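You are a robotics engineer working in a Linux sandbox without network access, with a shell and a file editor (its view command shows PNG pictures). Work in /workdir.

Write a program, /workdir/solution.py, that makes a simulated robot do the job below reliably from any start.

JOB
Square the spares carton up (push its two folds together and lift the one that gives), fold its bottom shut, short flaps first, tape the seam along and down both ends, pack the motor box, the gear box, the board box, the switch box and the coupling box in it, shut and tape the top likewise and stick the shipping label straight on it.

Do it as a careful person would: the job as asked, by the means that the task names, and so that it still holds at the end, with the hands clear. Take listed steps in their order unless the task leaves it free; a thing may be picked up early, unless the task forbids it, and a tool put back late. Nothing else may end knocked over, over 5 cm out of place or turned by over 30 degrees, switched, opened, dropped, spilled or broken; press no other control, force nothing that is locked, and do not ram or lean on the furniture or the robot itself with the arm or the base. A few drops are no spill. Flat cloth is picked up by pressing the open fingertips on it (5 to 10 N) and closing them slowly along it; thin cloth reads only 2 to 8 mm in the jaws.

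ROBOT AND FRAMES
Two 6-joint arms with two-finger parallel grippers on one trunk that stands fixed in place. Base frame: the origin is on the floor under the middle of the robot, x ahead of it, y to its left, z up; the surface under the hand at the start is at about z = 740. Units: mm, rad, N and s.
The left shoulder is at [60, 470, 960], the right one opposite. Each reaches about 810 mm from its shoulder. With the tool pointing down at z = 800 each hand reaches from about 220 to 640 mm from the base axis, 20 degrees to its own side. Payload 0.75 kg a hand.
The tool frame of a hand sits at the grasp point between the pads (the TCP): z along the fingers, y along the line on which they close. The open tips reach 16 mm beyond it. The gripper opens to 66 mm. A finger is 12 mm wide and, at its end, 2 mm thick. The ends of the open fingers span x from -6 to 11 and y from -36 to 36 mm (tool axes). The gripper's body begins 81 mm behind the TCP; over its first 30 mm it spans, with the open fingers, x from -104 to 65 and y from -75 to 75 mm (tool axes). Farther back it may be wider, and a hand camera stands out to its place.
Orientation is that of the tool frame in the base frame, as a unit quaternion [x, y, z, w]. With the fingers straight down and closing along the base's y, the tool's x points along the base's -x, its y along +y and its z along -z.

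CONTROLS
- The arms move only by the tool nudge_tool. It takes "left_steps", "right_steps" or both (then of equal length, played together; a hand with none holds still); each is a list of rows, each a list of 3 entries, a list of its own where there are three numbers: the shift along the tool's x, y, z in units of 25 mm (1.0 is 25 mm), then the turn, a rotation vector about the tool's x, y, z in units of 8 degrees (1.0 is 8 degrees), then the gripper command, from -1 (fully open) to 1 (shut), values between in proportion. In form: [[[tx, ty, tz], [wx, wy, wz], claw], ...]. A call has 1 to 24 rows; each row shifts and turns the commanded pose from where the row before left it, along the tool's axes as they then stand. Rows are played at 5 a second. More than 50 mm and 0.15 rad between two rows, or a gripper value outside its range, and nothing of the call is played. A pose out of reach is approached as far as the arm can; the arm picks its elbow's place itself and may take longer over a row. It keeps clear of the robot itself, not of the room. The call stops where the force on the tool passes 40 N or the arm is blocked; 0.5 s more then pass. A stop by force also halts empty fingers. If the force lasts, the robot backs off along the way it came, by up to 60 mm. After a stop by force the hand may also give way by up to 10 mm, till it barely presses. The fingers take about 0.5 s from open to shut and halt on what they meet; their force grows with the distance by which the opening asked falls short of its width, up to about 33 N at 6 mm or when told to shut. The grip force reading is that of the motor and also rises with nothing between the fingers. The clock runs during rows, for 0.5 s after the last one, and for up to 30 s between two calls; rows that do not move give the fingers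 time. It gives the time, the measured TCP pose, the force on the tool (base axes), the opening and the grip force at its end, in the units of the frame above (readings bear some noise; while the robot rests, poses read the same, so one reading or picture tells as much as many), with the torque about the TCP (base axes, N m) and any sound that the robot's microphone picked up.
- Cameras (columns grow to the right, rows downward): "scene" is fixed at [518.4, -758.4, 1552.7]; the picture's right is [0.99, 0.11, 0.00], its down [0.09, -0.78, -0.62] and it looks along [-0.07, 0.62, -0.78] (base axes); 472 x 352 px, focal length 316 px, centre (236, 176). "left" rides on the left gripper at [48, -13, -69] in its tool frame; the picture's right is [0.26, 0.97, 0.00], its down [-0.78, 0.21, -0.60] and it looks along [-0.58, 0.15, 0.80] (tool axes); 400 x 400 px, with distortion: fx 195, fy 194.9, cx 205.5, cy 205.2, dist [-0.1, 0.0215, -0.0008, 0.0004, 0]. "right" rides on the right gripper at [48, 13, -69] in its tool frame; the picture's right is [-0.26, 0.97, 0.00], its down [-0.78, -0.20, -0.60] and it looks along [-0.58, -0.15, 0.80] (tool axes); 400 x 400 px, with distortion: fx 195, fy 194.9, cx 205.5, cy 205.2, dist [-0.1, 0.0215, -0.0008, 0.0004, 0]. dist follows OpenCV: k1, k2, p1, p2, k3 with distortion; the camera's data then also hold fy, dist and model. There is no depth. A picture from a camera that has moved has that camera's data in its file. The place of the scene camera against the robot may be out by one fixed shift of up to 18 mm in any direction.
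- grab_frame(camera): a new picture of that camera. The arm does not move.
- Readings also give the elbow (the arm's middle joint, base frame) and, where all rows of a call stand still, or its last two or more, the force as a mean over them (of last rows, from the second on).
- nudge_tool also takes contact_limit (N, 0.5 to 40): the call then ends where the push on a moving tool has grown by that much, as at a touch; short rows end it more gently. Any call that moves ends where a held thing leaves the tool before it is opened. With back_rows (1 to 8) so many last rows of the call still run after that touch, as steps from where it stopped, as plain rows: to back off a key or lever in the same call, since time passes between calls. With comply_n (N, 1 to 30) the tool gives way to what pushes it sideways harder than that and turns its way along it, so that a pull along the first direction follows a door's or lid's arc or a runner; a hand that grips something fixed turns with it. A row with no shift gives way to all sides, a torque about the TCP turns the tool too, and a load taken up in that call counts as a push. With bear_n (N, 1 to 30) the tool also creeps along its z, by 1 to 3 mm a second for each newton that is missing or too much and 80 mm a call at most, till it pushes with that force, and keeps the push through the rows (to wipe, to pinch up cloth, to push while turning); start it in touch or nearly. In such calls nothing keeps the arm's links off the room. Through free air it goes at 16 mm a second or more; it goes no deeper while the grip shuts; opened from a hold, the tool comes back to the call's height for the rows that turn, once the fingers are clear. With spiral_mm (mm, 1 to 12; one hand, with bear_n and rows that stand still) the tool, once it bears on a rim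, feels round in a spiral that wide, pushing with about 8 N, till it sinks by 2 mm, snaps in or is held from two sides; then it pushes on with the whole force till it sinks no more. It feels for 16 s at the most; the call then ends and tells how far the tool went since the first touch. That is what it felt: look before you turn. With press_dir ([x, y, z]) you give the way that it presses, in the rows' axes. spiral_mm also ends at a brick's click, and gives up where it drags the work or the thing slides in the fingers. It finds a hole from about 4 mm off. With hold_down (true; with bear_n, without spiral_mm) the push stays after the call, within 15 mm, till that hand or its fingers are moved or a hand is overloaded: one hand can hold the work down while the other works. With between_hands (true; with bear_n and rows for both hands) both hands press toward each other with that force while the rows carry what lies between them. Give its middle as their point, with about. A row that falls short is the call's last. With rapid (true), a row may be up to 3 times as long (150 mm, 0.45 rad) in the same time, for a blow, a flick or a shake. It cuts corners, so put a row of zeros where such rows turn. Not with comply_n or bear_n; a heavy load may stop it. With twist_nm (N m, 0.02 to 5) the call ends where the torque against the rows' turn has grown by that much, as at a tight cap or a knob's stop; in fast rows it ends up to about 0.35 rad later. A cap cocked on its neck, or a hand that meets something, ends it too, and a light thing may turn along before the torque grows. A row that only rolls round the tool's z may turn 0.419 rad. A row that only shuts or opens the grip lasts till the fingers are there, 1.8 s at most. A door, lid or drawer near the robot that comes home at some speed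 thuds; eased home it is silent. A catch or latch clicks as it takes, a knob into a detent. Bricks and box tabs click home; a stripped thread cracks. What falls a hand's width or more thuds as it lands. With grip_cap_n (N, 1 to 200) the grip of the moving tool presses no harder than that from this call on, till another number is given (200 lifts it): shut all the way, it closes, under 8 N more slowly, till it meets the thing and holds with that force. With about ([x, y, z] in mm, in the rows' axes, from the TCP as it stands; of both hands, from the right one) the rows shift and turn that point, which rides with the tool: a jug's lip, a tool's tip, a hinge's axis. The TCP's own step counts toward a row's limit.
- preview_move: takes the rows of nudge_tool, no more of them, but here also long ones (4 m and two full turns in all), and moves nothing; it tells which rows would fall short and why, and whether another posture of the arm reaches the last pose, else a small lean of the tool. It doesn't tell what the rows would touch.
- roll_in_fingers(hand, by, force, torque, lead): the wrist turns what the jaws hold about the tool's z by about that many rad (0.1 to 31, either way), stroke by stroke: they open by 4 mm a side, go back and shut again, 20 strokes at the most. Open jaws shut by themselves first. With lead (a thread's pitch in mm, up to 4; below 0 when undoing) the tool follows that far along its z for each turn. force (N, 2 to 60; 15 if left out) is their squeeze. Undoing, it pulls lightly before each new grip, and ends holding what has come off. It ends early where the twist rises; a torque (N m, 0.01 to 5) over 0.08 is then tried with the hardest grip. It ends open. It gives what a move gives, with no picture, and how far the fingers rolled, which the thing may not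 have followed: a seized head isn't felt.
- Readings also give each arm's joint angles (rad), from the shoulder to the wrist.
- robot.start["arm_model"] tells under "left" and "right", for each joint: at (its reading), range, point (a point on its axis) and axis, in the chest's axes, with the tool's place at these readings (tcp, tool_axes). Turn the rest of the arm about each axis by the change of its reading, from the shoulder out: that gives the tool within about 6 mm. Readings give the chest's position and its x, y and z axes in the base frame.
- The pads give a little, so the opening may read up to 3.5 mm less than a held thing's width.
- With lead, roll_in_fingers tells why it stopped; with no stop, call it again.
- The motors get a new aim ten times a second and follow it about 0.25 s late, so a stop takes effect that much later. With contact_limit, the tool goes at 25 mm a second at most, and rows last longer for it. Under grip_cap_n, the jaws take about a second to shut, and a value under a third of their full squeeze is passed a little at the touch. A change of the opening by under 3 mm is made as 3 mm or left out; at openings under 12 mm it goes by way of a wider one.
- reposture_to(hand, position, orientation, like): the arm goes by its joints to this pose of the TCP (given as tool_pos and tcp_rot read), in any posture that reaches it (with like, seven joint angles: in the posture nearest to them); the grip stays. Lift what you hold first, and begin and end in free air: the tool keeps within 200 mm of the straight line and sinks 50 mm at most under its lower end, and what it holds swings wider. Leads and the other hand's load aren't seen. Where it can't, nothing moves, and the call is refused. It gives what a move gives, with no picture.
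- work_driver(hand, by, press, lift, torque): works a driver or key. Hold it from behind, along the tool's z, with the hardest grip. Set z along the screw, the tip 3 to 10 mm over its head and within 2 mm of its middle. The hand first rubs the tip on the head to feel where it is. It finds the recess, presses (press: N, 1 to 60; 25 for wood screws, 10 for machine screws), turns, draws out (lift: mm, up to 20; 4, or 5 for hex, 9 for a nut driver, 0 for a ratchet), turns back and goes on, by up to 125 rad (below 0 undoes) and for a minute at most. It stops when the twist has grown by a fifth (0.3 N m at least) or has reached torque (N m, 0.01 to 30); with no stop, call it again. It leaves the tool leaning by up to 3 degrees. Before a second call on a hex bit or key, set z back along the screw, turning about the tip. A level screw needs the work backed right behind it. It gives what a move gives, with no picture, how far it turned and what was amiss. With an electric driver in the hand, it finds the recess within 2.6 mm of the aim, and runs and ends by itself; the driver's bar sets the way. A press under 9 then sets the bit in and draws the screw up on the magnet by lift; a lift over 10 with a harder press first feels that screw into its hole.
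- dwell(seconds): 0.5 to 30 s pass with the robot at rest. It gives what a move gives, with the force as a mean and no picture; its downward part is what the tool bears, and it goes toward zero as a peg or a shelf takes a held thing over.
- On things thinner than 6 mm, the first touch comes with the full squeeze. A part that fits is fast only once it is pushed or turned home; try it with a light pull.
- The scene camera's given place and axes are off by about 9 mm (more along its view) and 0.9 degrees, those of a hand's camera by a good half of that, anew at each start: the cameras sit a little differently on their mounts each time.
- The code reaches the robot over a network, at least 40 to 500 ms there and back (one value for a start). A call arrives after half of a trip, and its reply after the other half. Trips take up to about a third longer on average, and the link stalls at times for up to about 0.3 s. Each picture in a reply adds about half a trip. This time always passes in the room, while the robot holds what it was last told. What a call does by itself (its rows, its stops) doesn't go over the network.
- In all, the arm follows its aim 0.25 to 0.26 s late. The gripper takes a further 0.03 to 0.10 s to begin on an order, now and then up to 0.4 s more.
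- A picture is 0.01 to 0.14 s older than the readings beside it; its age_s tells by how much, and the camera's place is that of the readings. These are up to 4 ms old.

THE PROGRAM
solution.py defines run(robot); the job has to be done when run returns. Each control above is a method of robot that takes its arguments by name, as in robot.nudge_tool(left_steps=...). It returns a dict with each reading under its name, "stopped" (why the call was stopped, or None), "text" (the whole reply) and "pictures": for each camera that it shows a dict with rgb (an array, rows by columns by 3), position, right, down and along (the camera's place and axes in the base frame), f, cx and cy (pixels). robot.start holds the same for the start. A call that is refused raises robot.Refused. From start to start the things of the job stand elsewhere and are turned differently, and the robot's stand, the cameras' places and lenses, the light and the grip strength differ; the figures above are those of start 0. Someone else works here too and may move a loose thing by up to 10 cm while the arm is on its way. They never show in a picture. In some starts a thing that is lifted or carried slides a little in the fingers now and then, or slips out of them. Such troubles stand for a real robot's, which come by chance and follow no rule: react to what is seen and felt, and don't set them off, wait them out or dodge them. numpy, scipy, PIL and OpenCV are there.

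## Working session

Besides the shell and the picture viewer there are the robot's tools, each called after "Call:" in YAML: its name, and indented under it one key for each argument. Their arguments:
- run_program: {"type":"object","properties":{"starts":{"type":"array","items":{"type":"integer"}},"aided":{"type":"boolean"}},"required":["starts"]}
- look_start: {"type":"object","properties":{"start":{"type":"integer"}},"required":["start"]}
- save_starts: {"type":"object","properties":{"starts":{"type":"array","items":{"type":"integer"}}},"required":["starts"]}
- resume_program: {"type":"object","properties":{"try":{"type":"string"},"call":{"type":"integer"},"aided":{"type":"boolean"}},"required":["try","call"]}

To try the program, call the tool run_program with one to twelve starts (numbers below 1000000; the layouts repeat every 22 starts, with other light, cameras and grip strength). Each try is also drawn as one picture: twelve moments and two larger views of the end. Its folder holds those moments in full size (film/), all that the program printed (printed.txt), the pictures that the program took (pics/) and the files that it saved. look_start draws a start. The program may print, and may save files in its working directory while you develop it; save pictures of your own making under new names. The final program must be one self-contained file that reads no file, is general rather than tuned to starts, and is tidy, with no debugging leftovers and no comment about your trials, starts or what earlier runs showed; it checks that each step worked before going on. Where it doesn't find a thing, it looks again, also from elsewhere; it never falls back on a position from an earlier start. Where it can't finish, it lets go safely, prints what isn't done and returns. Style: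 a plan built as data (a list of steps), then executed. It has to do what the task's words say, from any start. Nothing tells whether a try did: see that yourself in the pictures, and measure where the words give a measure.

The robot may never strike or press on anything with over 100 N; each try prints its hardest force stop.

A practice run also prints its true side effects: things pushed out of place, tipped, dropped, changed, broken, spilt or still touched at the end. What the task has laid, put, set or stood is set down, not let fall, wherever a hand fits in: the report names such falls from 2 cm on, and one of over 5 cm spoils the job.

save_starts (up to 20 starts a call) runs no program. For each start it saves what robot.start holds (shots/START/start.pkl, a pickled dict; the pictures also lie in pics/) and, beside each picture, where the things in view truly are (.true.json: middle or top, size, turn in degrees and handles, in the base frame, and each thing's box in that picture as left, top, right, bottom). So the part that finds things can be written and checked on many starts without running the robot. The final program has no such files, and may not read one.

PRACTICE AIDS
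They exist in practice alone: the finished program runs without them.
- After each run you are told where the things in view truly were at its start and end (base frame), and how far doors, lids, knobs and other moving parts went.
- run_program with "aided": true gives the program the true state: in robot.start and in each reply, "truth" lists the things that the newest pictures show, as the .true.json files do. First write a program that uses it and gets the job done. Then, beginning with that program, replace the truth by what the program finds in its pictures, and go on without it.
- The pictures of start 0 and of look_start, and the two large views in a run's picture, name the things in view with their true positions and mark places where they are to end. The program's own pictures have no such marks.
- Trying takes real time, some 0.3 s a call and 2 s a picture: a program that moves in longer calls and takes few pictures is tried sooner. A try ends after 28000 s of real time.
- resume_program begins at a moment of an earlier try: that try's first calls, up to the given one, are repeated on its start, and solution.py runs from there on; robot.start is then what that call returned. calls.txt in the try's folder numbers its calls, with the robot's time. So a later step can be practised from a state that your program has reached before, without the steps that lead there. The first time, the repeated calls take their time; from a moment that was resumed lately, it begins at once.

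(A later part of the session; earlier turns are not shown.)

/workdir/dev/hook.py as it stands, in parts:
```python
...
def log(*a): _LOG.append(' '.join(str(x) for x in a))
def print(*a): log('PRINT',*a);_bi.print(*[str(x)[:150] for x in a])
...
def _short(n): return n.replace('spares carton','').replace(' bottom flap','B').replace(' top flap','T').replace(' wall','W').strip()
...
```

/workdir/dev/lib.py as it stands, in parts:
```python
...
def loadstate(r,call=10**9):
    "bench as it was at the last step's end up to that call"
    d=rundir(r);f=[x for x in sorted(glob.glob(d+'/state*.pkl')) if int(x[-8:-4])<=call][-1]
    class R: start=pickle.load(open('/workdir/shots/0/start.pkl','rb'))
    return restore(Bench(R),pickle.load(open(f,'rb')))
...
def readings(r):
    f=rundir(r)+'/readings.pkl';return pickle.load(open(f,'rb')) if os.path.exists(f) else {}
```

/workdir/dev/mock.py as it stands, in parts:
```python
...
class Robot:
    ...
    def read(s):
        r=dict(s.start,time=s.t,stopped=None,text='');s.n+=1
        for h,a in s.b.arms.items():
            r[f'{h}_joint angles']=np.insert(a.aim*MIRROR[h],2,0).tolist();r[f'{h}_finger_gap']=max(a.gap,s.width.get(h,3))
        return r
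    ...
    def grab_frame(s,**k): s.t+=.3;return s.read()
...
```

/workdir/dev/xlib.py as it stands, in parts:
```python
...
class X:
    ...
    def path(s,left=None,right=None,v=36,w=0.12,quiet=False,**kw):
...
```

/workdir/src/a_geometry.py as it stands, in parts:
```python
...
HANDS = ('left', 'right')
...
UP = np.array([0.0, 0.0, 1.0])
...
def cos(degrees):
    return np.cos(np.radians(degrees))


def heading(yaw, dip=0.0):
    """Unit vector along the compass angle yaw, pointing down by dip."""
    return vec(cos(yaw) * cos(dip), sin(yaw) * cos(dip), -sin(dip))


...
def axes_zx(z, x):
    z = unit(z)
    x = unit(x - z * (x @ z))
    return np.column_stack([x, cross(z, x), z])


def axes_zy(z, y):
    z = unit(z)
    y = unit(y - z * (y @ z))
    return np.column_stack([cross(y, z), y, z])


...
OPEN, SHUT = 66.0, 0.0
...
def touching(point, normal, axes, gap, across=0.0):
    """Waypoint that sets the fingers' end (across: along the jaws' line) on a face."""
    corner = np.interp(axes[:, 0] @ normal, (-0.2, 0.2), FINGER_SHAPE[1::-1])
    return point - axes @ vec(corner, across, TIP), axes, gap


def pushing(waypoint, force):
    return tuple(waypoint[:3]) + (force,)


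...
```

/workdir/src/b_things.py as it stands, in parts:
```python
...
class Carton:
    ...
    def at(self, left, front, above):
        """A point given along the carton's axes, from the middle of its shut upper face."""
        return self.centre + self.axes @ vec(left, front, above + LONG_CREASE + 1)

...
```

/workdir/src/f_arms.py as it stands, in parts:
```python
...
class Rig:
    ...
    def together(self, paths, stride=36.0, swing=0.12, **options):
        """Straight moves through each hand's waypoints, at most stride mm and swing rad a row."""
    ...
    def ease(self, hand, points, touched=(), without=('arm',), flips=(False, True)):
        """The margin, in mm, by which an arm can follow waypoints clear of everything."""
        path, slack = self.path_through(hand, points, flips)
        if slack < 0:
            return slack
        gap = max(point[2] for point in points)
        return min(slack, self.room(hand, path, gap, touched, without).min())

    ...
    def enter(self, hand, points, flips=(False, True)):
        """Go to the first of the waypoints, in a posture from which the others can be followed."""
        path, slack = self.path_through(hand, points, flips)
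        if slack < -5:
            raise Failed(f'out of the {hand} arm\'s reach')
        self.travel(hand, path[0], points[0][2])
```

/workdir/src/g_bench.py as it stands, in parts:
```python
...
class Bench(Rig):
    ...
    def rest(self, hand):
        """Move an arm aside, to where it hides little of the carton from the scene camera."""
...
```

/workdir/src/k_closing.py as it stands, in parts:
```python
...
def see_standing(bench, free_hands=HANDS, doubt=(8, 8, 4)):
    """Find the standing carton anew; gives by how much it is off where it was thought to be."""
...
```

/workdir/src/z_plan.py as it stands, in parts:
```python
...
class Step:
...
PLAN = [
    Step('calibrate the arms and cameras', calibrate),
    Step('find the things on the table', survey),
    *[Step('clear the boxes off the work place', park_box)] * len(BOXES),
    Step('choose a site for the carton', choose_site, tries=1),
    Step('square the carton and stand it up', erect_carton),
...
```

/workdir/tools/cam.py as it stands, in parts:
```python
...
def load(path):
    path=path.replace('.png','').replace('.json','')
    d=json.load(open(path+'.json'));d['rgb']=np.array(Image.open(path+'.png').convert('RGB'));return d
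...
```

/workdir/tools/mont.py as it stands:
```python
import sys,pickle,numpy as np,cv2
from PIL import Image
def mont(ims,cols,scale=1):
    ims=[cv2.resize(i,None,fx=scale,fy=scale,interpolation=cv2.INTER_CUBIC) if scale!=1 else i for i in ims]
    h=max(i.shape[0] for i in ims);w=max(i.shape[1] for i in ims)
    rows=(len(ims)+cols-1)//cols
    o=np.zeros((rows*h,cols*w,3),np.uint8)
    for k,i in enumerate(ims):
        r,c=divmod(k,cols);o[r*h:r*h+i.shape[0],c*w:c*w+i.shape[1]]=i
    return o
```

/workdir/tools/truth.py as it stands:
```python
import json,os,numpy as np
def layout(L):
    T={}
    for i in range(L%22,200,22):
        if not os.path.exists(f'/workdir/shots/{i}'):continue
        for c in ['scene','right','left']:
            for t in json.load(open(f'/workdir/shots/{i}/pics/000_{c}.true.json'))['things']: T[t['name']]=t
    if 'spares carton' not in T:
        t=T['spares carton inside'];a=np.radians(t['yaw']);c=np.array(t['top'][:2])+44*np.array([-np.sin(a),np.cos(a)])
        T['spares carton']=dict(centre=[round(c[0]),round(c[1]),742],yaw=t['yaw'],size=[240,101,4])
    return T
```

```bash
cd /workdir; dev/p 094 260 | head -70; ls runs | tail -5; ls runs/094*/ runs/094*/pics
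```

```text
/workdir/runs/094_start0
START -1
resumed; lags [array([-1.5,  1.7, -3.7]), array([ 1.3, -1.2, -1.2])]
== t () call 358 t621
  #360 see [ 460.9 -202.   125.    90. ] -> [ 461.2 -201.3  125.2   89.9] front [ 390.  -251.4  877.5] | truth  [385, -250, 876] y-55.0 t90; backB 90; frontB 90; rightB 90; rightW 88
#364 t635 settle:1170 turn_carton_over:2257 | l lag(1,0,0) r0 g59.9 F(0,0,0) est(-4,7,4) rd7
#366 t640 settle:1170 turn_carton_over:2257 | r lag(1,1,-1) r0 g0.0 F(0,0,0) est(0,-1,0) rd16
  #367 see [ 461.2 -201.3  125.2   90. ] -> [ 461.4 -203.2  125.2   90.1] front [ 390.4 -253.4  877.5] | truth  [385, -250, 876] y-55.0 t90; backB 90; frontB 90; leftB 90; leftW 88; rightB 90; rightW 88
#368 t643 go:2263 | l lag(-1,1,2) r0 g59.9 F(0,0,0) est(-1,2,0) rd11 | r lag(3,0,-2) r0 g0.0 F(0,0,0) est(0,-1,1) rd16
    snap 369:  [385, -250, 876] y-55.0 t90; backB 90; frontB 90; leftB 90; leftW 88; rightB 90; rightW 88
#370 t645 go:2263 | l lag(0,2,1) r0 g59.9 F(6,-8,0) est(4,-6,0) rd26 | r lag(-1,-1,-1) r1 g0.0 F(-6,8,0) est(-5,8,-1) rd20
    snap 371:  [387, -255, 876] y-53.0 t90; backB 90; frontB 90; leftB 90; leftW 88; rightB 90; rightW 88
#372 t648 go:2263 | l lag(3,1,4) r1 g59.9 F(6,-8,0) est(0,2,1) rd7 | r lag(0,-1,-1) r1 g0.0 F(-6,8,0) est(-4,9,-2) rd11
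    snap 373:  [388, -256, 876] y-52.0 t90; backB 90; frontB 90; leftB 90; leftW 88; rightW 88
#374 t651 go:2263 | l lag(-9,-6,9) r1 g59.9 F(6,-8,0) est(5,-3,-1) rd9 | r lag(-2,0,0) r1 g0.0 F(-6,8,0) est(-3,9,-2) rd22
    snap 375:  [395, -252, 877] y-48.0 t90; backB 90; frontB 90; leftB 90; leftW 88; rightB 90; rightW 88
#376 t654 go:2263 | l lag(-19,-13,15) r3 g59.1 F(5,-8,0) est(11,-9,-3) rd12 | r lag(0,1,1) r1 g0.0 F(-5,8,0) est(-2,9,-2) rd24
    snap 377:  [396, -250, 878] y-48.0 t90; backB 90; frontB 90; leftB 90; leftW 88; rightB 90; rightW 88
#378 t656 go:2263 | l lag(-24,-14,10) r3 g59.1 F(5,-8,0) est(10,-7,-2) rd8 | r lag(1,-1,0) r1 g0.0 F(-5,8,0) est(-4,9,-1) rd23
    snap 379:  [397, -245, 876] y-50.0 t90; backB 90; frontB 90; frontT -2; leftB 90; leftW 88; rightB 90; rightW 88
#380 t659 go:2263 | l lag(1,1,4) r1 g59.9 F(5,-9,0) est(4,-7,-1) rd10 | r lag(-3,0,0) r1 g0.0 F(-5,9,0) est(-2,9,-2) rd20
    snap 381:  [397, -223, 877] y-63.0 t90; backB 90; frontB 90; leftB 90; leftW 88; rightB 90; rightW 88
#382 t662 go:2263 | l lag(-4,-4,16) r3 g61.3 F(5,-9,0) est(6,-8,-4) rd16 | r lag(-1,-2,-1) r1 g0.0 F(-5,9,0) est(-2,10,-1) rd21
    snap 383: backB 90; backW 92; frontB 90; leftB 90; leftW 88; rightB 90; rightW 88
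#384 t665 go:2263 | l lag(-1,-6,24) r3 g59.9 F(5,-9,0) est(7,-11,-5) rd12 | r lag(-2,0,1) r1 g0.0 F(-5,9,0) est(-2,9,-2) rd20
    snap 385:  [431, -205, 874] y-59.0 t77; backB 90; frontB 90; leftB 90; leftW 88; rightB 90; rightW 88
#386 STOP ['go:2263', 'turn_carton_over:2271'] stopped in row 9 (left hand): the force on the tool passed its limit at 40 N (th [-0.7  0.1 -0.8] [ 6.9 -0.5 -4.7]
PRINT trouble in "t": stopped in row 9 (left hand): the force on the tool passed its limit at 40 N (the readings are from after the stop); the commanded pose is now the measured one
   cpu 1 site [ 452.6 -194.1  119.6]
MARK 386
PRINT not done: t
090_start0
091_start0
092_start0
093_start0
094_start0
runs/094_start0/:
calls.txt
film
film.png
log.txt
moves.pkl
pics
printed.txt
readings.pkl
solution.py
state0386.pkl

runs/094_start0/pics:
409_right.json
409_right.png
411_scene.json
411_scene.png
418_scene.json
418_scene.png
420_scene.json
420_scene.png
422_scene.json
422_scene.png
424_scene.json
424_scene.png
426_scene.json
426_scene.png
428_scene.json
428_scene.png
430_scene.json
430_scene.png
432_scene.json
432_scene.png
434_scene.json
434_scene.png
436_scene.json
436_scene.png
```

```bash
cd /workdir; cat runs/094_start0/calls.txt | tail -32; ls runs/094_start0/film; cat runs/094_start0/printed.txt | tail -20
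```

```text
355 616.3 s nudge_tool
356 618.6 s nudge_tool
357 620.9 s nudge_tool
358 621.2 s grab_frame
359 626.6 s nudge_tool
360 626.9 s grab_frame
361 630.1 s nudge_tool
362 631.8 s reposture_to
363 633.4 s nudge_tool
364 634.6 s nudge_tool
365 639.0 s nudge_tool
366 640.2 s nudge_tool
367 640.6 s grab_frame
368 642.8 s nudge_tool
369 643.1 s grab_frame
370 644.9 s nudge_tool
371 645.2 s grab_frame
372 647.8 s nudge_tool
373 648.1 s grab_frame
374 650.7 s nudge_tool
375 651.0 s grab_frame
376 653.5 s nudge_tool
377 653.9 s grab_frame
378 656.4 s nudge_tool
379 656.8 s grab_frame
380 659.4 s nudge_tool
381 659.7 s grab_frame
382 662.3 s nudge_tool
383 662.6 s grab_frame
384 665.2 s nudge_tool
385 665.5 s grab_frame
386 668.2 s nudge_tool
00_468s.png
01_519s.png
02_546s.png
03_608s.png
04_627s.png
05_643s.png
06_645s.png
07_651s.png
08_654s.png
09_660s.png
10_663s.png
11_668s.png
trouble in "t": stopped in row 9 (left hand): the force on the tool passed its limit at 40 N (the readings are from after the stop); the commanded pos
not done: t
```

View /workdir/runs/094_start0/film.png

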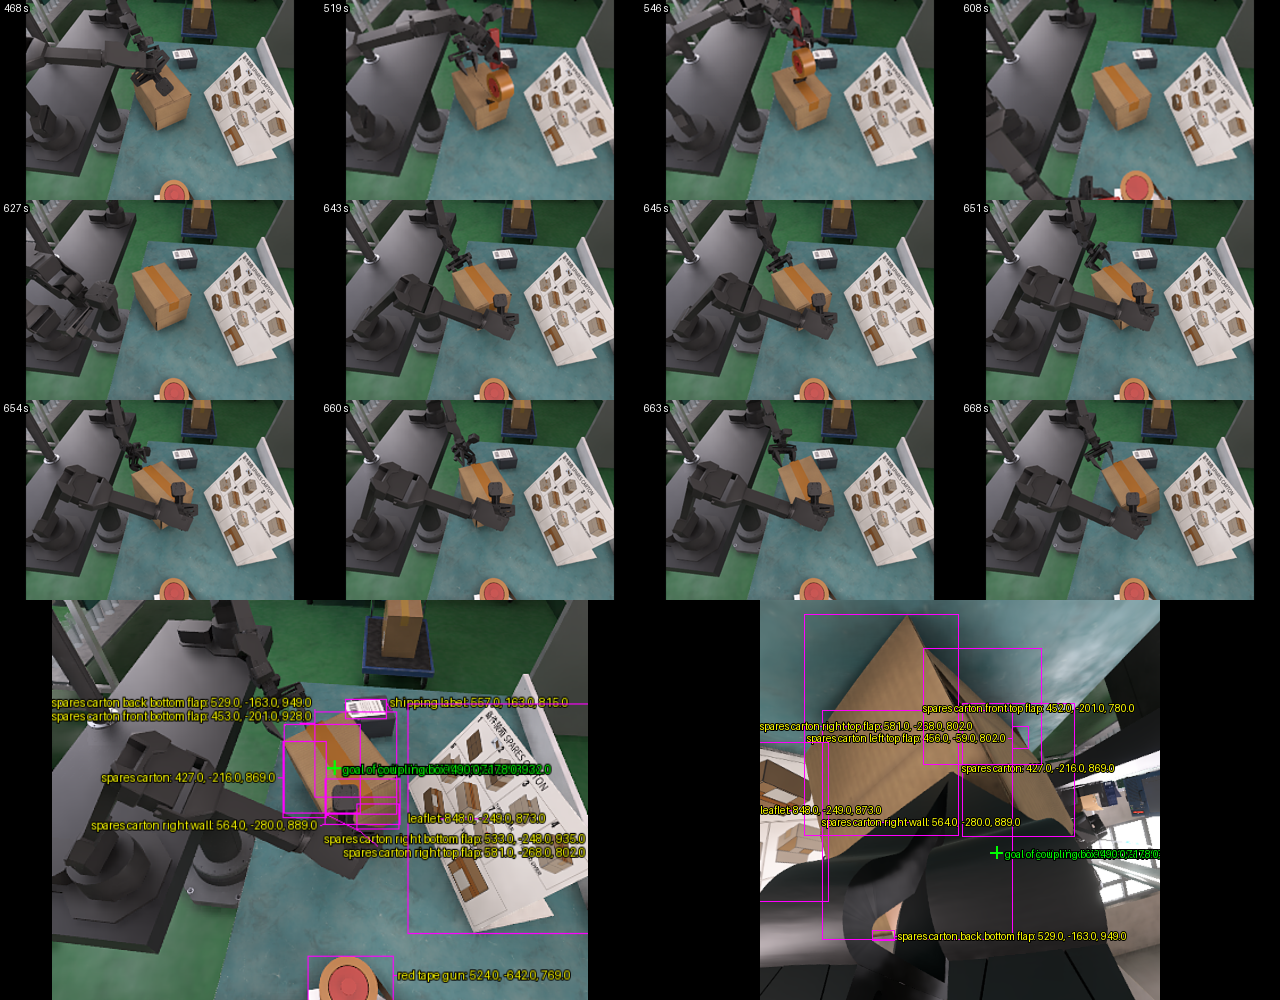

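```bash
cd /workdir; head -24 dev/hook.py; cat dev/mk.py; python - <<'E'
import pickle
r=pickle.load(open('runs/094_start0/readings.pkl','rb'))
for k in (371,373):
    for t in r[k]['truth']:
        if 'spares' in t['name']: print(k,{a:b for a,b in t.items() if a not in('box',)})
for k in (368,370,372): print(r[k]['text'])
E
```

```text
# ---- development hook: logs to log.txt
import sys as _sys,pickle as _pickle,traceback as _tb,time as _time,json as _json,builtins as _bi
_LOG=[];_N=[0];_B=[None];SNAP=set();START=-1;_TRUTH={};_RD={};_CMD={'left':[],'right':[]};_MOVES=[]
np.set_printoptions(precision=1,suppress=True,linewidth=200)
def log(*a): _LOG.append(' '.join(str(x) for x in a))
def print(*a): log('PRINT',*a);_bi.print(*[str(x)[:150] for x in a])
def _where():
    f=_sys._getframe(2);out=[]
    while f:
        n=f.f_code.co_name
        if n in('perform','run'): break
        if n not in('call','play','together','move','shift','_call','_look','<listcomp>','_see','inner','_tog'): out.append(f'{n}:{f.f_lineno}')
        f=f.f_back
    return out
def _short(n): return n.replace('spares carton','').replace(' bottom flap','B').replace(' top flap','T').replace(' wall','W').strip()
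def _truth(reply,what='spares'):
    T=reply.get('truth') or []
    _TRUTH.update({t['name']:t for t in T});out=[]
    for t in sorted(T,key=lambda t:t['name']):
        if what in t['name'] and 'inside' not in t['name']:
            if 'now' in t:
                if abs(t['now'])>1.5: out.append(f"{_short(t['name'])} {t['now']:.0f}")
            else: out.append(f"{_short(t['name'])} {[round(c) for c in t.get('centre',t.get('top',[]))]} y{t.get('yaw')} t{t.get('tilt')}")
    return '; '.join(out)
"python dev/mk.py [experiment.py]: builds solution.py; with an argument, the logging hook and the experiment are appended"
import glob,sys,pickle,os,json
src=''.join(open(f).read() for f in sorted(glob.glob('/workdir/src/*.py')))
if len(sys.argv)>1:
    if not os.path.exists('/workdir/dev/starts.json'):
        json.dump({s:pickle.load(open(f'/workdir/shots/{s}/start.pkl','rb'))['pictures']['scene']['position'] for s in range(80)},open('/workdir/dev/starts.json','w'),default=list)
    res=None
    if len(sys.argv)>2:
        import base64,zlib
        res=(int(sys.argv[3]),base64.b64encode(zlib.compress(open(sorted(glob.glob(f'/workdir/runs/{sys.argv[2]}*/state{int(sys.argv[3]):04d}.pkl'))[0],'rb').read())).decode())
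    src+=f'\n\nRESUME={res!r}'
    src+='\n\nSTARTS='+open('/workdir/dev/starts.json').read()+'\n'+open('/workdir/dev/hook.py').read()+open(sys.argv[1]).read()
compile(src,'solution.py','exec');open('/workdir/solution.py','w').write(src);print(len(src.split('\n')),'lines')
371 {'name': 'spares carton', 'centre': [387.0, -255.0, 876.0], 'size': [240.0, 101.0, 4.0], 'yaw': -53.0, 'tilt': 90, 'foot_top_z': [826.0, 927.0]}
371 {'name': 'spares carton inside', 'top': [456.0, -202.0, 921.0], 'size': [228.0, 158.0], 'yaw': -53.0}
371 {'name': 'spares carton right wall', 'centre': [532.0, -301.0, 876.0], 'moves': 'turns', 'axis': [0.0, 0.0, 1.0], 'pivot': [462.0, -349.0, 876.0], 'now': 87.7, 'shut_open': [90.0, 0.0]}
371 {'name': 'spares carton left wall', 'centre': [384.0, -108.0, 876.0], 'moves': 'turns', 'axis': [0.0, 0.0, 1.0], 'pivot': [455.0, -60.0, 876.0], 'now': 87.8, 'shut_open': [90.0, 0.0]}
371 {'name': 'spares carton right top flap', 'centre': [532.0, -301.0, 787.0], 'handles': [[532.0, -301.0, 752.0]], 'moves': 'turns', 'axis': [0.82, 0.58, 0.0], 'pivot': [532.0, -301.0, 830.0], 'now': 0.0, 'shut_open': [90.0, 0.0]}
371 {'name': 'spares carton right bottom flap', 'centre': [507.0, -266.0, 923.0], 'handles': [[465.0, -253.0, 923.0]], 'moves': 'turns', 'axis': [-0.82, -0.58, 0.0], 'pivot': [532.0, -301.0, 923.0], 'now': 89.9, 'shut_open': [90.0, 0.0]}
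371 {'name': 'spares carton left bottom flap', 'centre': [409.0, -143.0, 923.0], 'handles': [[452.0, -156.0, 923.0]], 'moves': 'turns', 'axis': [0.82, 0.58, 0.0], 'pivot': [384.0, -108.0, 923.0], 'now': 89.9, 'shut_open': [90.0, 0.0]}
371 {'name': 'spares carton front bottom flap', 'centre': [422.0, -228.0, 927.0], 'handles': [[425.0, -176.0, 927.0]], 'moves': 'turns', 'axis': [-0.61, 0.79, 0.0], 'pivot': [387.0, -255.0, 927.0], 'now': 90.1, 'shut_open': [90.0, 0.0]}
371 {'name': 'spares carton back bottom flap', 'centre': [495.0, -181.0, 927.0], 'handles': [[491.0, -233.0, 927.0]], 'moves': 'turns', 'axis': [0.61, -0.79, 0.0], 'pivot': [529.0, -154.0, 927.0], 'now': 90.2, 'shut_open': [90.0, 0.0]}
371 {'name': 'spares carton front top flap', 'centre': [388.0, -254.0, 783.0], 'handles': [[388.0, -254.0, 748.0]], 'moves': 'turns', 'axis': [0.61, -0.79, 0.0], 'pivot': [387.0, -255.0, 826.0], 'now': 1.0, 'shut_open': [90.0, 0.0]}
373 {'name': 'spares carton', 'centre': [388.0, -256.0, 876.0], 'size': [240.0, 101.0, 4.0], 'yaw': -52.0, 'tilt': 90, 'foot_top_z': [826.0, 927.0]}
373 {'name': 'spares carton inside', 'top': [457.0, -203.0, 921.0], 'size': [228.0, 158.0], 'yaw': -52.0}
373 {'name': 'spares carton left wall', 'centre': [385.0, -109.0, 876.0], 'moves': 'turns', 'axis': [0.0, 0.0, 1.0], 'pivot': [455.0, -61.0, 876.0], 'now': 87.7, 'shut_open': [90.0, 0.0]}
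373 {'name': 'spares carton right wall', 'centre': [534.0, -302.0, 876.0], 'moves': 'turns', 'axis': [0.0, 0.0, 1.0], 'pivot': [463.0, -350.0, 876.0], 'now': 87.7, 'shut_open': [90.0, 0.0]}
373 {'name': 'spares carton left bottom flap', 'centre': [410.0, -144.0, 923.0], 'handles': [[452.0, -157.0, 923.0]], 'moves': 'turns', 'axis': [0.81, 0.58, 0.0], 'pivot': [385.0, -109.0, 923.0], 'now': 89.9, 'shut_open': [90.0, 0.0]}
373 {'name': 'spares carton right top flap', 'centre': [533.0, -302.0, 787.0], 'handles': [[533.0, -302.0, 752.0]], 'moves': 'turns', 'axis': [0.81, 0.58, 0.0], 'pivot': [533.0, -302.0, 830.0], 'now': 0.0, 'shut_open': [90.0, 0.0]}
373 {'name': 'spares carton front bottom flap', 'centre': [423.0, -230.0, 927.0], 'handles': [[426.0, -178.0, 927.0]], 'moves': 'turns', 'axis': [-0.61, 0.79, 0.0], 'pivot': [388.0, -256.0, 927.0], 'now': 90.1, 'shut_open': [90.0, 0.0]}
373 {'name': 'spares carton back bottom flap', 'centre': [495.0, -182.0, 927.0], 'handles': [[492.0, -234.0, 927.0]], 'moves': 'turns', 'axis': [0.61, -0.79, 0.0], 'pivot': [530.0, -155.0, 927.0], 'now': 90.2, 'shut_open': [90.0, 0.0]}
373 {'name': 'spares carton front top flap', 'centre': [389.0, -256.0, 783.0], 'handles': [[389.0, -255.0, 748.0]], 'moves': 'turns', 'axis': [0.61, -0.79, 0.0], 'pivot': [388.0, -256.0, 826.0], 'now': 1.0, 'shut_open': [90.0, 0.0]}
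time: 642.8
left_tool_pos: [379.4, -78.7, 860.8]
left_tcp_rot: [0.705, -0.422, 0.547, 0.164]
left_contact_force: [-4.9, 9.2, 3.3]
left_torque: [-0.15, -0.07, 0.04]
left_finger_gap: 59.9
left_grasp_force: 0.0
left_joint angles: [1.131, 0.726, 0.0, 1.641, 0.609, -0.504, 2.45]
left_elbow: [164.1, 249.1, 1145.0]
right_tool_pos: [541.1, -323.3, 864.8]
right_tcp_rot: [0.72, -0.543, -0.343, -0.262]
right_contact_force: [15.4, -0.3, -4.4]
right_torque: [-0.1, 0.16, 0.07]
right_finger_gap: 0.0
right_grasp_force: 25.3
right_joint angles: [-0.007, 0.796, 0.0, 1.248, 0.852, 1.475, -2.114]
right_elbow: [315.9, -472.0, 1127.0]
left joints allow a turn about the tool's z of: [5.411, -0.524]
right joints allow a turn about the tool's z of: [5.061, -0.873]
chest position: [0.2, 0.2, 960.0]
chest axes: [[1.0, 0.0, 0.0], [0.0, 1.0, 0.0], [0.0, 0.0, 1.0]]
time: 644.9
left_tool_pos: [382.8, -81.9, 860.0]
left_tcp_rot: [0.703, -0.422, 0.548, 0.161]
left_contact_force: [-11.7, 23.0, 4.9]
left_torque: [0.09, 0.25, -0.27]
left_finger_gap: 59.9
left_grasp_force: 0.0
left_joint angles: [1.129, 0.74, 0.0, 1.618, 0.621, -0.499, 2.431]
left_elbow: [165.0, 247.2, 1140.9]
right_tool_pos: [534.5, -320.7, 866.6]
right_tcp_rot: [0.72, -0.54, -0.347, -0.263]
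right_contact_force: [17.2, -9.7, -3.9]
right_torque: [-0.16, -0.06, -0.04]
right_finger_gap: 0.0
right_grasp_force: 25.3
right_joint angles: [-0.003, 0.778, 0.0, 1.283, 0.859, 1.47, -2.129]
right_elbow: [313.0, -470.8, 1132.0]
left joints allow a turn about the tool's z of: [5.411, -0.524]
right joints allow a turn about the tool's z of: [5.061, -0.873]
chest position: [0.2, 0.2, 960.0]
chest axes: [[1.0, 0.0, 0.0], [0.0, 1.0, 0.0], [0.0, 0.0, 1.0]]
time: 647.8
left_tool_pos: [384.4, -82.5, 915.5]
left_tcp_rot: [0.704, -0.42, 0.55, 0.16]
left_contact_force: [-1.6, 1.1, -6.7]
left_torque: [-0.11, -0.09, -0.03]
left_finger_gap: 59.9
left_grasp_force: 0.2
left_joint angles: [1.127, 0.621, 0.0, 1.614, 0.778, -0.412, 2.258]
left_elbow: [155.8, 268.0, 1168.9]
right_tool_pos: [536.4, -321.7, 921.4]
right_tcp_rot: [0.718, -0.541, -0.35, -0.262]
right_contact_force: [5.0, -8.7, -5.1]
right_torque: [-0.09, -0.31, -0.18]
right_finger_gap: 0.0
right_grasp_force: 25.8
right_joint angles: [-0.005, 0.703, 0.0, 1.229, 0.855, 1.562, -2.026]
right_elbow: [299.0, -471.0, 1150.1]
left joints allow a turn about the tool's z of: [5.236, -0.698]
right joints allow a turn about the tool's z of: [5.061, -1.047]
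chest position: [0.2, 0.2, 960.0]
chest axes: [[1.0, 0.0, 0.0], [0.0, 1.0, 0.0], [0.0, 0.0, 1.0]]
```

```bash
cd /workdir; cat > dev/x9.py <<'E'
def back_off(b): pass
def hs(b):
    x=b.robot.grab_frame(camera='scene');T={_short(t['name']):t for t in x['truth'] if 'spares' in t['name']}
    log('    snap',_N[0],'t',x['time'],{k:T[k]['centre'] for k in('','leftW','rightW','backW','leftB','rightB') if k in T},T.get('',{}).get('tilt'))
def pts(c,kind,clear,force,rise):
    left,front,_=c.axes.T;yaw=c.yaw;out={}
    for hand,s in(('left',1),('right',-1)):
        n=left*s;k=kind[hand]
        if k[0]=='tip':
            ax=axes_zx(heading(yaw+(180 if s>0 else 0)+k[2],k[1]),-UP if s<0 else UP)
            w=touching(c.at(s*(124+clear),0,-70)+UP*rise,n,ax,SHUT)
        if k[0]=='two':
            ax=axes_zy(heading(yaw+180,k[1]),front)
            w=touching(c.at(s*(124+clear),0,-70)+UP*rise,n,ax,60)
        if k[0]=='corner':
            z=heading(yaw+(180 if s>0 else 0),k[1]);ax=axes_zx(z,front*k[2])
            low=-np.sign(ax[2,1])
            w=touching(c.at(s*(124+clear),0,-66*cos(k[1])+k[3])+UP*(rise+clear*.5),n,ax,66,33*low)
        out[hand]=pushing(w,-n*force)
    return out
def trial(b,kind,force):
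    log('TRIAL',kind,force)
    c=b.carton
    for h in HANDS:
        w=[pts(c,kind,30,0,0)[h],pts(c,kind,0,0,0)[h],pts(c,kind,0,0,40)[h]]
        b.enter(h,w)
    see_standing(b,());c=b.carton
    def go(cl,f,r,stride): b.together({h:[w] for h,w in pts(c,kind,cl,f,r).items()},stride,.08)
    go(4,0,0,12);go(0,force,0,6);hs(b)
    go(0,force,30,15);hs(b);hs(b);b.robot.dwell(seconds=2);hs(b)
    go(0,force,0,10);go(4,0,0,8);go(30,0,0,15);hs(b)
def t(b):
    b.rest('right');see_standing(b)
    for kind,f in (({'left':('two',22),'right':('tip',40,-20)},10),({'left':('corner',40,1,-3),'right':('corner',50,1,-3)},8),({'left':('tip',5,0),'right':('tip',25,-20)},15)):
        try: trial(b,kind,f)
        except Failed as e: log('FAILED',e)
PLAN[:]=[Step('t',t,tries=1)]
E
cat > /tmp/t50.py <<'E'
import sys;sys.path.insert(0,'/workdir/dev')
from lib import *
b=loadstate('093',358)
src=open('/workdir/dev/x9.py').read().split('def trial')[0]
exec(src)
c=b.carton
for kind in ({'left':('two',22),'right':('tip',40,-20)},{'left':('corner',40,1,-3),'right':('corner',50,1,-3)},{'left':('corner',40,-1,-3),'right':('corner',50,-1,-3)},{'left':('tip',5,0),'right':('tip',25,-20)},{'left':('tip',15,0),'right':('tip',10,-30)}):
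    for h in HANDS:
        w=[pts(c,kind,30,0,0)[h],pts(c,kind,0,0,0)[h],pts(c,kind,0,0,40)[h]]
        print(kind[h],h,[round(b.ease(h,w,['carton'],flips=(f,))) for f in(False,True)])
E
python /tmp/t50.py
```

```text
('two', 22) left [35, 12]
('tip', 40, -20) right [38, 38]
('corner', 40, 1, -3) left [30, 10]
('corner', 50, 1, -3) right [27, 4]
('corner', 40, -1, -3) left [31, 15]
('corner', 50, -1, -3) right [33, 7]
('tip', 5, 0) left [16, -7]
('tip', 25, -20) right [51, 35]
('tip', 15, 0) left [24, 0]
('tip', 10, -30) right [48, 38]
```

```bash
cd /workdir; sed -i "s/('tip',5,0),'right':('tip',25,-20)},15/('tip',12,0),'right':('tip',10,-20)},15/" dev/x9.py; python dev/mk.py dev/x9.py 093 358
```

```text
2527 lines
```

Call:
resume_program:
  try: "093_start0"
  call: 358
  aided: true

```text
start 0: the program ran to its end; ended at 644 s after 9 calls; force stops 0; side effects: sc carton right is still touched; sc carton left is still touched; picture: runs/095_start0/film.png
truly, at the start (base frame, mm): spares carton middle [420.0, -255.0, 742.0], turned -71.0 degrees; motor box middle [376.0, -40.0, 763.0], turned -94.0 degrees; spares carton inside top [378.0, -269.0, 828.0], turned -71.0 degrees; gear box middle [441.0, 102.0, 756.0], turned 21.0 degrees; board box middle [501.0, -26.0, 751.0], turned -78.0 degrees; switch box middle [379.0, 196.0, 753.0], turned 48.0 degrees; coupling box middle [593.0, -156.0, 755.0], turned 106.0 degrees; shipping label middle [557.0, 163.0, 815.0], turned -75.0 degrees; spares carton left bottom flap middle [323.0, -251.0, 749.0], turned to 0.0 degrees (shut 90.0, open 0.0); spares carton left wall middle [408.0, -221.0, 749.0], turned to 2.0 degrees (shut 90.0, open 0.0); spares carton front bottom flap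 middle [331.0, -286.0, 742.0], turned to 0.0 degrees (shut 90.0, open 0.0); spares carton left top flap middle [493.0, -192.0, 749.0], turned to 0.0 degrees (shut 90.0, open 0.0); spares carton front top flap middle [508.0, -223.0, 742.0], turned to 0.0 degrees (shut 90.0, open 0.0); spares carton back bottom flap middle [388.0, -446.0, 752.0], turned to 0.0 degrees (shut 90.0, open 0.0); spares carton back wall middle [476.0, -415.0, 752.0], turned to 178.0 degrees (shut 90.0, open 0.0); label feeder middle [582.0, 169.0, 777.0], turned -75.0 degrees
truly, at the end (base frame, mm): spares carton middle [387.0, -255.0, 876.0], turned -53.0 degrees; spares carton inside top [456.0, -202.0, 921.0], turned -53.0 degrees; shipping label middle [557.0, 163.0, 815.0], turned -75.0 degrees; spares carton right wall middle [532.0, -302.0, 876.0], turned to 87.7 degrees (shut 90.0, open 0.0); spares carton right bottom flap middle [507.0, -267.0, 923.0], turned to 89.9 degrees (shut 90.0, open 0.0); spares carton right top flap middle [532.0, -302.0, 787.0], turned to 0.0 degrees (shut 90.0, open 0.0); spares carton back bottom flap middle [495.0, -181.0, 927.0], turned to 90.2 degrees (shut 90.0, open 0.0); spares carton front bottom flap middle [421.0, -229.0, 927.0], turned to 90.1 degrees (shut 90.0, open 0.0); spares carton front top flap middle [387.0, -254.0, 783.0], turned to 1.0 degrees (shut 90.0, open 0.0); leaflet middle [848.0, -249.0, 873.0], turned -72.0 degrees; red tape gun middle [524.0, -642.0, 769.0], turned 14.0 degrees; label feeder middle [582.0, 169.0, 777.0], turned -75.0 degrees
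truly, parts that move: spares carton left bottom flap turns from 90 (shut) to 0 (open) degrees: 0 at the start, 0 to 0 on the way, 0 at the end; spares carton left wall turns from 90 (shut) to 0 (open) degrees: 2 at the start, 2 to 2 on the way, 2 at the end; spares carton front bottom flap turns from 90 (shut) to 0 (open) degrees: 0 at the start, 0 to 90.1 on the way, 90.1 at the end; spares carton left top flap turns from 90 (shut) to 0 (open) degrees: 0 at the start, 0 to 0 on the way, 0 at the end; spares carton front top flap turns from 90 (shut) to 0 (open) degrees: 0 at the start, 0 to 1 on the way, 1 at the end; spares carton back bottom flap turns from 90 (shut) to 0 (open) degrees: 0 at the start, 0 to 90.2 on the way, 90.2 at the end; spares carton back wall turns from 90 (shut) to 0 (open) degrees: 178 at the start, 178 to 178 on the way, 178 at the end; spares carton right wall turns from 90 (shut) to 0 (open) degrees: 87.7 at the start, 87.7 to 87.7 on the way, 87.7 at the end
:.0f} site',bench.site)
  File "solution.py", line 2366, in perform
    step.action(bench, *step.arguments)
    ~~~~~~~~~~~^^^^^^^^^^^^^^^^^^^^^^^^
  File "solution.py", line 2524, in t
    try: trial(b,kind,f)
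         ~~~~~^^^^^^^^^^
  File "solution.py", line 2518, in trial
    go(4,0,0,12);go(0,force,0,6);hs(b)
                                 ~~^^^
  File "solution.py", line 2493, in hs
    log('    snap',_N[0],'t',x['time'],{k:T[k]['centre'] for k in('','leftW','rightW','backW','leftB','rightB') if k in T},T.get('',{}).get('tilt'))
                             ~^^^^^^^^
KeyError: 'time'
```

```bash
cd /workdir; dev/p 095 260
```

```text
/workdir/runs/095_start0
START -1
resumed; lags [array([-1.5,  1.7, -3.7]), array([ 1.3, -1.2, -1.2])]
== t () call 358 t621
  #360 see [ 460.9 -202.   125.    90. ] -> [ 461.2 -201.3  125.1   90. ] front [ 390.1 -251.4  877.5] | truth  [385, -250, 876] y-55.0 t90; backB 90; frontB 90; rightB 90; rightW 88
TRIAL {'left': ('two', 22), 'right': ('tip', 40, -20)} 10
  #364 see [ 461.2 -201.3  125.1   90. ] -> [ 461.5 -203.4  125.3   90. ] front [ 390.4 -253.7  877.5] | truth  [385, -250, 876] y-55.0 t90; backB 90; frontB 90; rightB 90; rightW 88
#365 t642 go:2517 | l lag(-2,0,-1) r0 g59.9 F(0,0,0) est(-5,9,2) rd12 | r lag(1,2,-1) r0 g0.0 F(0,0,0) est(0,-1,1) rd16
#366 t644 go:2517 | l lag(0,2,-1) r0 g59.9 F(6,-8,0) est(6,-8,-1) rd27 | r lag(-1,0,1) r0 g0.0 F(-6,8,0) est(-5,9,-1) rd25
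Traceback (most recent call last):
  File "solution.py", line 2486, in run
    _run0(_Proxy(robot))
    ~~~~~^^^^^^^^^^^^^^^
  File "solution.py", line 2377, in run
    if not perform(bench, step):
           ~~~~~~~^^^^^^^^^^^^^
  File "solution.py", line 2464, in perform
    ok=_perform0(bench,step);log(f'   cpu {_time.process_time()-t:.0f} site',bench.site)
  File "solution.py", line 2366, in perform
    step.action(bench, *step.arguments)
    ~~~~~~~~~~~^^^^^^^^^^^^^^^^^^^^^^^^
  File "solution.py", line 2524, in t
    try: trial(b,kind,f)
         ~~~~~^^^^^^^^^^
  File "solution.py", line 2518, in trial
    go(4,0,0,12);go(0,force,0,6);hs(b)
                                 ~~^^^
  File "solution.py", line 2493, in hs
    log('    snap',_N[0],'t',x['time'],{k:T[k]['centre'] for k in('','leftW','rightW','backW','leftB','rightB') if k in T},T.get('',{}).get('tilt'))
                             ~^^^^^^^^
KeyError: 'time'
```

```bash
cd /workdir; sed -i "s/,'t',x\['time'\],/,/" dev/x9.py; python dev/mk.py dev/x9.py 093 358; cat dev/mock.py | head -40
```

```text
2527 lines
"kinematic dry run: the robot goes where it is told, vision returns the guess"
import sys;sys.path.insert(0,'/workdir/dev')
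import lib
from lib import *
from truth import layout
ALL=pickle.load(open('/tmp/all.pkl','rb'))
class Refused(Exception): pass
class Robot:
    Refused=Refused
    def __init__(s,st): s.start=pickle.load(open(f'/workdir/shots/{st}/start.pkl','rb'));s.t=0;s.n=0;s.rep=0
    def read(s):
        r=dict(s.start,time=s.t,stopped=None,text='');s.n+=1
        for h,a in s.b.arms.items():
            r[f'{h}_joint angles']=np.insert(a.aim*MIRROR[h],2,0).tolist();r[f'{h}_finger_gap']=max(a.gap,s.width.get(h,3))
        return r
    width={}
    def nudge_tool(s,**k):
        n=max(len(v) for kk,v in k.items() if kk.endswith('steps'));s.t+=n*.2+.8
        for h,a in s.b.arms.items():
            if f'{h}_steps' in k:
                assert 1<=len(k[f'{h}_steps'])<=24
                d=norm(a.command[0]-a.pose[0])
                if d>55: print('   command',round(d),'off',h)
        return s.read()
    def reposture_to(s,**k): s.t+=2.2;s.rep+=1;return s.read()
    def grab_frame(s,**k): s.t+=.3;return s.read()
def see(s,make,guess,spread,*a,**k): s.put_carton(make(vec(*guess)));s.robot.t+=.5;return vec(*guess)
Bench.see_carton=see
Bench.see_box=lambda s,*a:True
Rig.look=lambda s,*c:None
_take=take_box
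def take_box(b,h,n,c): b.robot.width={h:c.width-1};_take(b,h,n,c)
_set=set_box_down
def set_box_down(b,h,n,c): _set(b,h,n,c);b.robot.width={}
lib.take_box,lib.set_box_down=take_box,set_box_down
def bench(st):
    r=Robot(st);b=r.b=Bench(r);b.__dict__.update(copy.deepcopy(ALL[st]));b.things.pop('unseen',None)
    c=layout(st)['spares carton'];b.put_carton(Carton.lying(*c['centre'][:2],c['yaw']+180,2));b.gun_home=b.gun
    for h in HANDS: b.rest(h)
    return b
```

Call:
resume_program:
  try: "093_start0"
  call: 358
  aided: true

```text
start 0: the program ran to its end; ended at 712 s after 50 calls; force stops 0; side effects: none; picture: runs/096_start0/film.png
truly, at the start (base frame, mm): spares carton middle [420.0, -255.0, 742.0], turned -71.0 degrees; motor box middle [376.0, -40.0, 763.0], turned -94.0 degrees; spares carton inside top [378.0, -269.0, 828.0], turned -71.0 degrees; gear box middle [441.0, 102.0, 756.0], turned 21.0 degrees; board box middle [501.0, -26.0, 751.0], turned -78.0 degrees; switch box middle [379.0, 196.0, 753.0], turned 48.0 degrees; coupling box middle [593.0, -156.0, 755.0], turned 106.0 degrees; shipping label middle [557.0, 163.0, 815.0], turned -75.0 degrees; spares carton left bottom flap middle [323.0, -251.0, 749.0], turned to 0.0 degrees (shut 90.0, open 0.0); spares carton left wall middle [408.0, -221.0, 749.0], turned to 2.0 degrees (shut 90.0, open 0.0); spares carton front bottom flap middle [331.0, -286.0, 742.0], turned to 0.0 degrees (shut 90.0, open 0.0); spares carton left top flap middle [493.0, -192.0, 749.0], turned to 0.0 degrees (shut 90.0, open 0.0); spares carton front top flap middle [508.0, -223.0, 742.0], turned to 0.0 degrees (shut 90.0, open 0.0); spares carton back bottom flap middle [388.0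, -446.0, 752.0], turned to 0.0 degrees (shut 90.0, open 0.0); spares carton back wall middle [476.0, -415.0, 752.0], turned to 178.0 degrees (shut 90.0, open 0.0); label feeder middle [582.0, 169.0, 777.0], turned -75.0 degrees
truly, at the end (base frame, mm): spares carton middle [382.0, -256.0, 876.0], turned -53.0 degrees; spares carton inside top [451.0, -204.0, 921.0], turned -53.0 degrees; shipping label middle [557.0, 163.0, 815.0], turned -75.0 degrees; spares carton right wall middle [527.0, -303.0, 876.0], turned to 87.7 degrees (shut 90.0, open 0.0); spares carton right top flap middle [527.0, -303.0, 787.0], turned to 0.0 degrees (shut 90.0, open 0.0); spares carton right bottom flap middle [502.0, -268.0, 923.0], turned to 89.7 degrees (shut 90.0, open 0.0); spares carton front bottom flap middle [416.0, -230.0, 927.0], turned to 90.0 degrees (shut 90.0, open 0.0); spares carton back bottom flap middle [489.0, -182.0, 927.0], turned to 90.0 degrees (shut 90.0, open 0.0); spares carton front top flap middle [382.0, -256.0, 783.0], turned to 0.9 degrees (shut 90.0, open 0.0); leaflet middle [848.0, -249.0, 873.0], turned -72.0 degrees; red tape gun middle [524.0, -642.0, 769.0], turned 14.0 degrees; label feeder middle [582.0, 169.0, 777.0], turned -75.0 degrees
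truly, parts that move: spares carton left bottom flap turns from 90 (shut) to 0 (open) degrees: 0 at the start, 0 to 0 on the way, 0 at the end; spares carton left wall turns from 90 (shut) to 0 (open) degrees: 2 at the start, 2 to 2 on the way, 2 at the end; spares carton front bottom flap turns from 90 (shut) to 0 (open) degrees: 0 at the start, 0 to 90.1 on the way, 90 at the end; spares carton left top flap turns from 90 (shut) to 0 (open) degrees: 0 at the start, 0 to 0 on the way, 0 at the end; spares carton front top flap turns from 90 (shut) to 0 (open) degrees: 0 at the start, 0 to 1.7 on the way, 0.9 at the end; spares carton back bottom flap turns from 90 (shut) to 0 (open) degrees: 0 at the start, 0 to 90.2 on the way, 90 at the end; spares carton back wall turns from 90 (shut) to 0 (open) degrees: 178 at the start, 178 to 178 on the way, 178 at the end; spares carton right wall turns from 90 (shut) to 0 (open) degrees: 87.7 at the start, 87.7 to 87.7 on the way, 87.7 at the end
done
```

```bash
cd /workdir; dev/p 096 260
```

```text
/workdir/runs/096_start0
START -1
resumed; lags [array([-1.5,  1.7, -3.7]), array([ 1.3, -1.2, -1.2])]
== t () call 358 t621
  #360 see [ 460.9 -202.   125.    90. ] -> [ 461.2 -201.3  125.1   90. ] front [ 390.1 -251.4  877.5] | truth  [385, -250, 876] y-55.0 t90; backB 90; frontB 90; rightB 90; rightW 88
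TRIAL {'left': ('two', 22), 'right': ('tip', 40, -20)} 10
  #364 see [ 461.2 -201.3  125.1   90. ] -> [ 461.5 -203.5  125.3   90. ] front [ 390.5 -253.7  877.5] | truth  [385, -250, 876] y-55.0 t90; backB 90; frontB 90; rightB 90; rightW 88
#365 t642 go:2517 | l lag(-3,0,-1) r1 g59.9 F(0,0,0) est(-3,6,1) rd12 | r lag(1,2,-1) r0 g0.0 F(0,0,0) est(0,-1,1) rd15
#366 t644 go:2517 | l lag(-1,1,-1) r0 g59.9 F(6,-8,0) est(5,-6,0) rd26 | r lag(-1,0,1) r0 g0.0 F(-6,8,0) est(-5,9,-1) rd23
    snap 367 {'': [386.0, -255.0, 876.0], 'rightW': [531.0, -303.0, 876.0], 'rightB': [506.0, -267.0, 923.0]} 90
#368 t645 go:2517 | l lag(0,-1,1) r1 g59.9 F(6,-8,0) est(0,3,2) rd8 | r lag(1,-2,2) r1 g0.0 F(-6,8,0) est(-6,9,-2) rd14
    snap 369 {'': [388.0, -256.0, 876.0], 'rightW': [532.0, -304.0, 876.0], 'rightB': [508.0, -268.0, 923.0]} 90
    snap 370 {'': [388.0, -256.0, 876.0], 'rightW': [532.0, -304.0, 876.0], 'rightB': [508.0, -268.0, 923.0]} 90
    snap 372 {'': [388.0, -256.0, 876.0], 'rightW': [532.0, -304.0, 876.0]} 90
#373 t651 go:2517 | l lag(0,1,1) r0 g59.9 F(6,-8,0) est(6,-9,-2) rd24 | r lag(-2,-3,1) r1 g0.0 F(-6,8,0) est(-4,10,-2) rd13
#374 t652 go:2517 | l lag(0,0,-2) r0 g59.9 F(0,0,0) est(-6,11,3) rd13 | r lag(1,3,0) r0 g0.0 F(0,0,0) est(0,-1,1) rd7
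#375 t654 go:2517 | l lag(1,1,-3) r0 g59.9 F(0,0,0) est(-4,7,3) rd13 | r lag(1,1,-1) r0 g0.0 F(0,0,0) est(-1,0,0) rd15
    snap 376 {'': [387.0, -255.0, 876.0], 'rightW': [532.0, -302.0, 876.0], 'rightB': [507.0, -267.0, 923.0]} 90
TRIAL {'left': ('corner', 40, 1, -3), 'right': ('corner', 50, 1, -3)} 8
  #380 see [ 461.5 -203.5  125.3   90. ] -> [ 459.5 -203.2  127.3   90. ] front [ 390.3 -255.9  877.5] | truth  [387, -255, 876] y-53.0 t90; backB 90; frontB 90; rightW 88
#381 t670 go:2517 | l lag(-1,1,0) r0 g66.1 F(0,0,0) est(-2,3,-1) rd13 | r lag(2,-2,2) r1 g66.1 F(0,0,0) est(-1,1,-1) rd20
#382 t672 go:2517 | l lag(-2,-1,3) r1 g66.1 F(5,-6,0) est(5,-6,-1) rd28 | r lag(1,2,4) r1 g66.1 F(-5,6,0) est(-4,6,-1) rd23
    snap 383 {'': [385.0, -255.0, 876.0], 'rightW': [531.0, -301.0, 876.0], 'rightB': [505.0, -266.0, 923.0]} 90
#384 t673 go:2517 | l lag(-3,-2,-3) r1 g66.1 F(5,-6,0) est(3,-1,2) rd12 | r lag(-1,1,-2) r0 g66.1 F(-5,6,0) est(-5,6,1) rd10
    snap 385 {'': [384.0, -257.0, 901.0], 'rightW': [529.0, -303.0, 901.0], 'rightB': [504.0, -267.0, 948.0]} 90
    snap 386 {'': [384.0, -257.0, 901.0], 'rightW': [529.0, -303.0, 901.0], 'rightB': [504.0, -267.0, 948.0]} 90
    snap 388 {'': [384.0, -257.0, 902.0], 'rightW': [529.0, -303.0, 902.0], 'rightB': [504.0, -268.0, 949.0]} 90
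#389 t679 go:2517 | l lag(-4,-3,2) r1 g66.1 F(5,-6,0) est(5,-6,0) rd13 | r lag(0,0,4) r1 g66.1 F(-5,6,0) est(-4,7,-2) rd17
#390 t680 go:2517 | l lag(-3,-3,0) r1 g66.1 F(0,0,0) est(-1,4,1) rd16 | r lag(-2,4,1) r1 g66.1 F(0,0,0) est(0,-1,-1) rd15
#391 t682 go:2517 | l lag(1,-2,-1) r0 g66.1 F(0,0,0) est(-2,3,2) rd15 | r lag(0,1,-1) r0 g66.1 F(0,0,0) est(-2,-1,0) rd18
    snap 392 {'': [384.0, -257.0, 876.0], 'rightW': [530.0, -302.0, 876.0]} 90
TRIAL {'left': ('tip', 12, 0), 'right': ('tip', 10, -20)} 15
  #396 see [ 459.5 -203.2  127.3   90. ] -> [ 458.6 -205.8  128.3   90.1] front [ 390.4 -259.7  877.5] | truth  [385, -257, 876] y-52.0 t90; backB 90; frontB 90; rightB 90; rightW 88
#397 t699 go:2517 | l lag(-1,0,-1) r0 g0.0 F(0,0,0) est(1,-2,-1) rd11 | r lag(2,2,1) r0 g0.0 F(0,0,0) est(0,-1,0) rd19
#398 t701 go:2517 | l lag(-3,0,-1) r0 g0.0 F(9,-12,0) est(10,-11,-1) rd32 | r lag(0,1,2) r1 g0.0 F(-9,12,0) est(-8,12,-1) rd30
    snap 399 {'': [383.0, -259.0, 877.0], 'rightW': [528.0, -305.0, 878.0], 'rightB': [503.0, -270.0, 925.0]} 90
#400 t702 go:2517 | l lag(-2,1,-2) r0 g0.0 F(9,-12,0) est(10,-13,-2) rd10 | r lag(0,0,1) r1 g0.0 F(-9,12,0) est(-8,12,0) rd30
    snap 401 {'': [383.0, -258.0, 907.0], 'rightW': [527.0, -305.0, 907.0], 'rightB': [502.0, -270.0, 954.0]} 90
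    snap 402 {'': [382.0, -258.0, 907.0], 'rightW': [527.0, -305.0, 907.0], 'rightB': [502.0, -270.0, 954.0]} 90
    snap 404 {'': [382.0, -258.0, 908.0], 'rightW': [527.0, -305.0, 908.0], 'rightB': [502.0, -270.0, 955.0]} 90
#405 t708 go:2517 | l lag(-3,0,0) r0 g0.0 F(9,-12,0) est(16,-23,-3) rd31 | r lag(-2,-2,1) r1 g0.0 F(-9,12,0) est(-7,13,-1) rd13
#406 t710 go:2517 | l lag(-2,-1,-1) r0 g0.0 F(0,0,0) est(-1,3,0) rd11 | r lag(1,1,0) r0 g0.0 F(0,0,0) est(0,0,0) rd14
#407 t711 go:2517 | l lag(0,-1,-3) r0 g0.0 F(0,0,0) est(-5,8,2) rd13 | r lag(3,-2,1) r0 g0.0 F(0,0,0) est(0,0,0) rd17
    snap 408 {'': [382.0, -256.0, 876.0], 'rightW': [527.0, -303.0, 876.0], 'rightB': [502.0, -268.0, 923.0]} 90
   cpu 2 site [ 452.6 -194.1  119.6]
MARK 408
PRINT done
```

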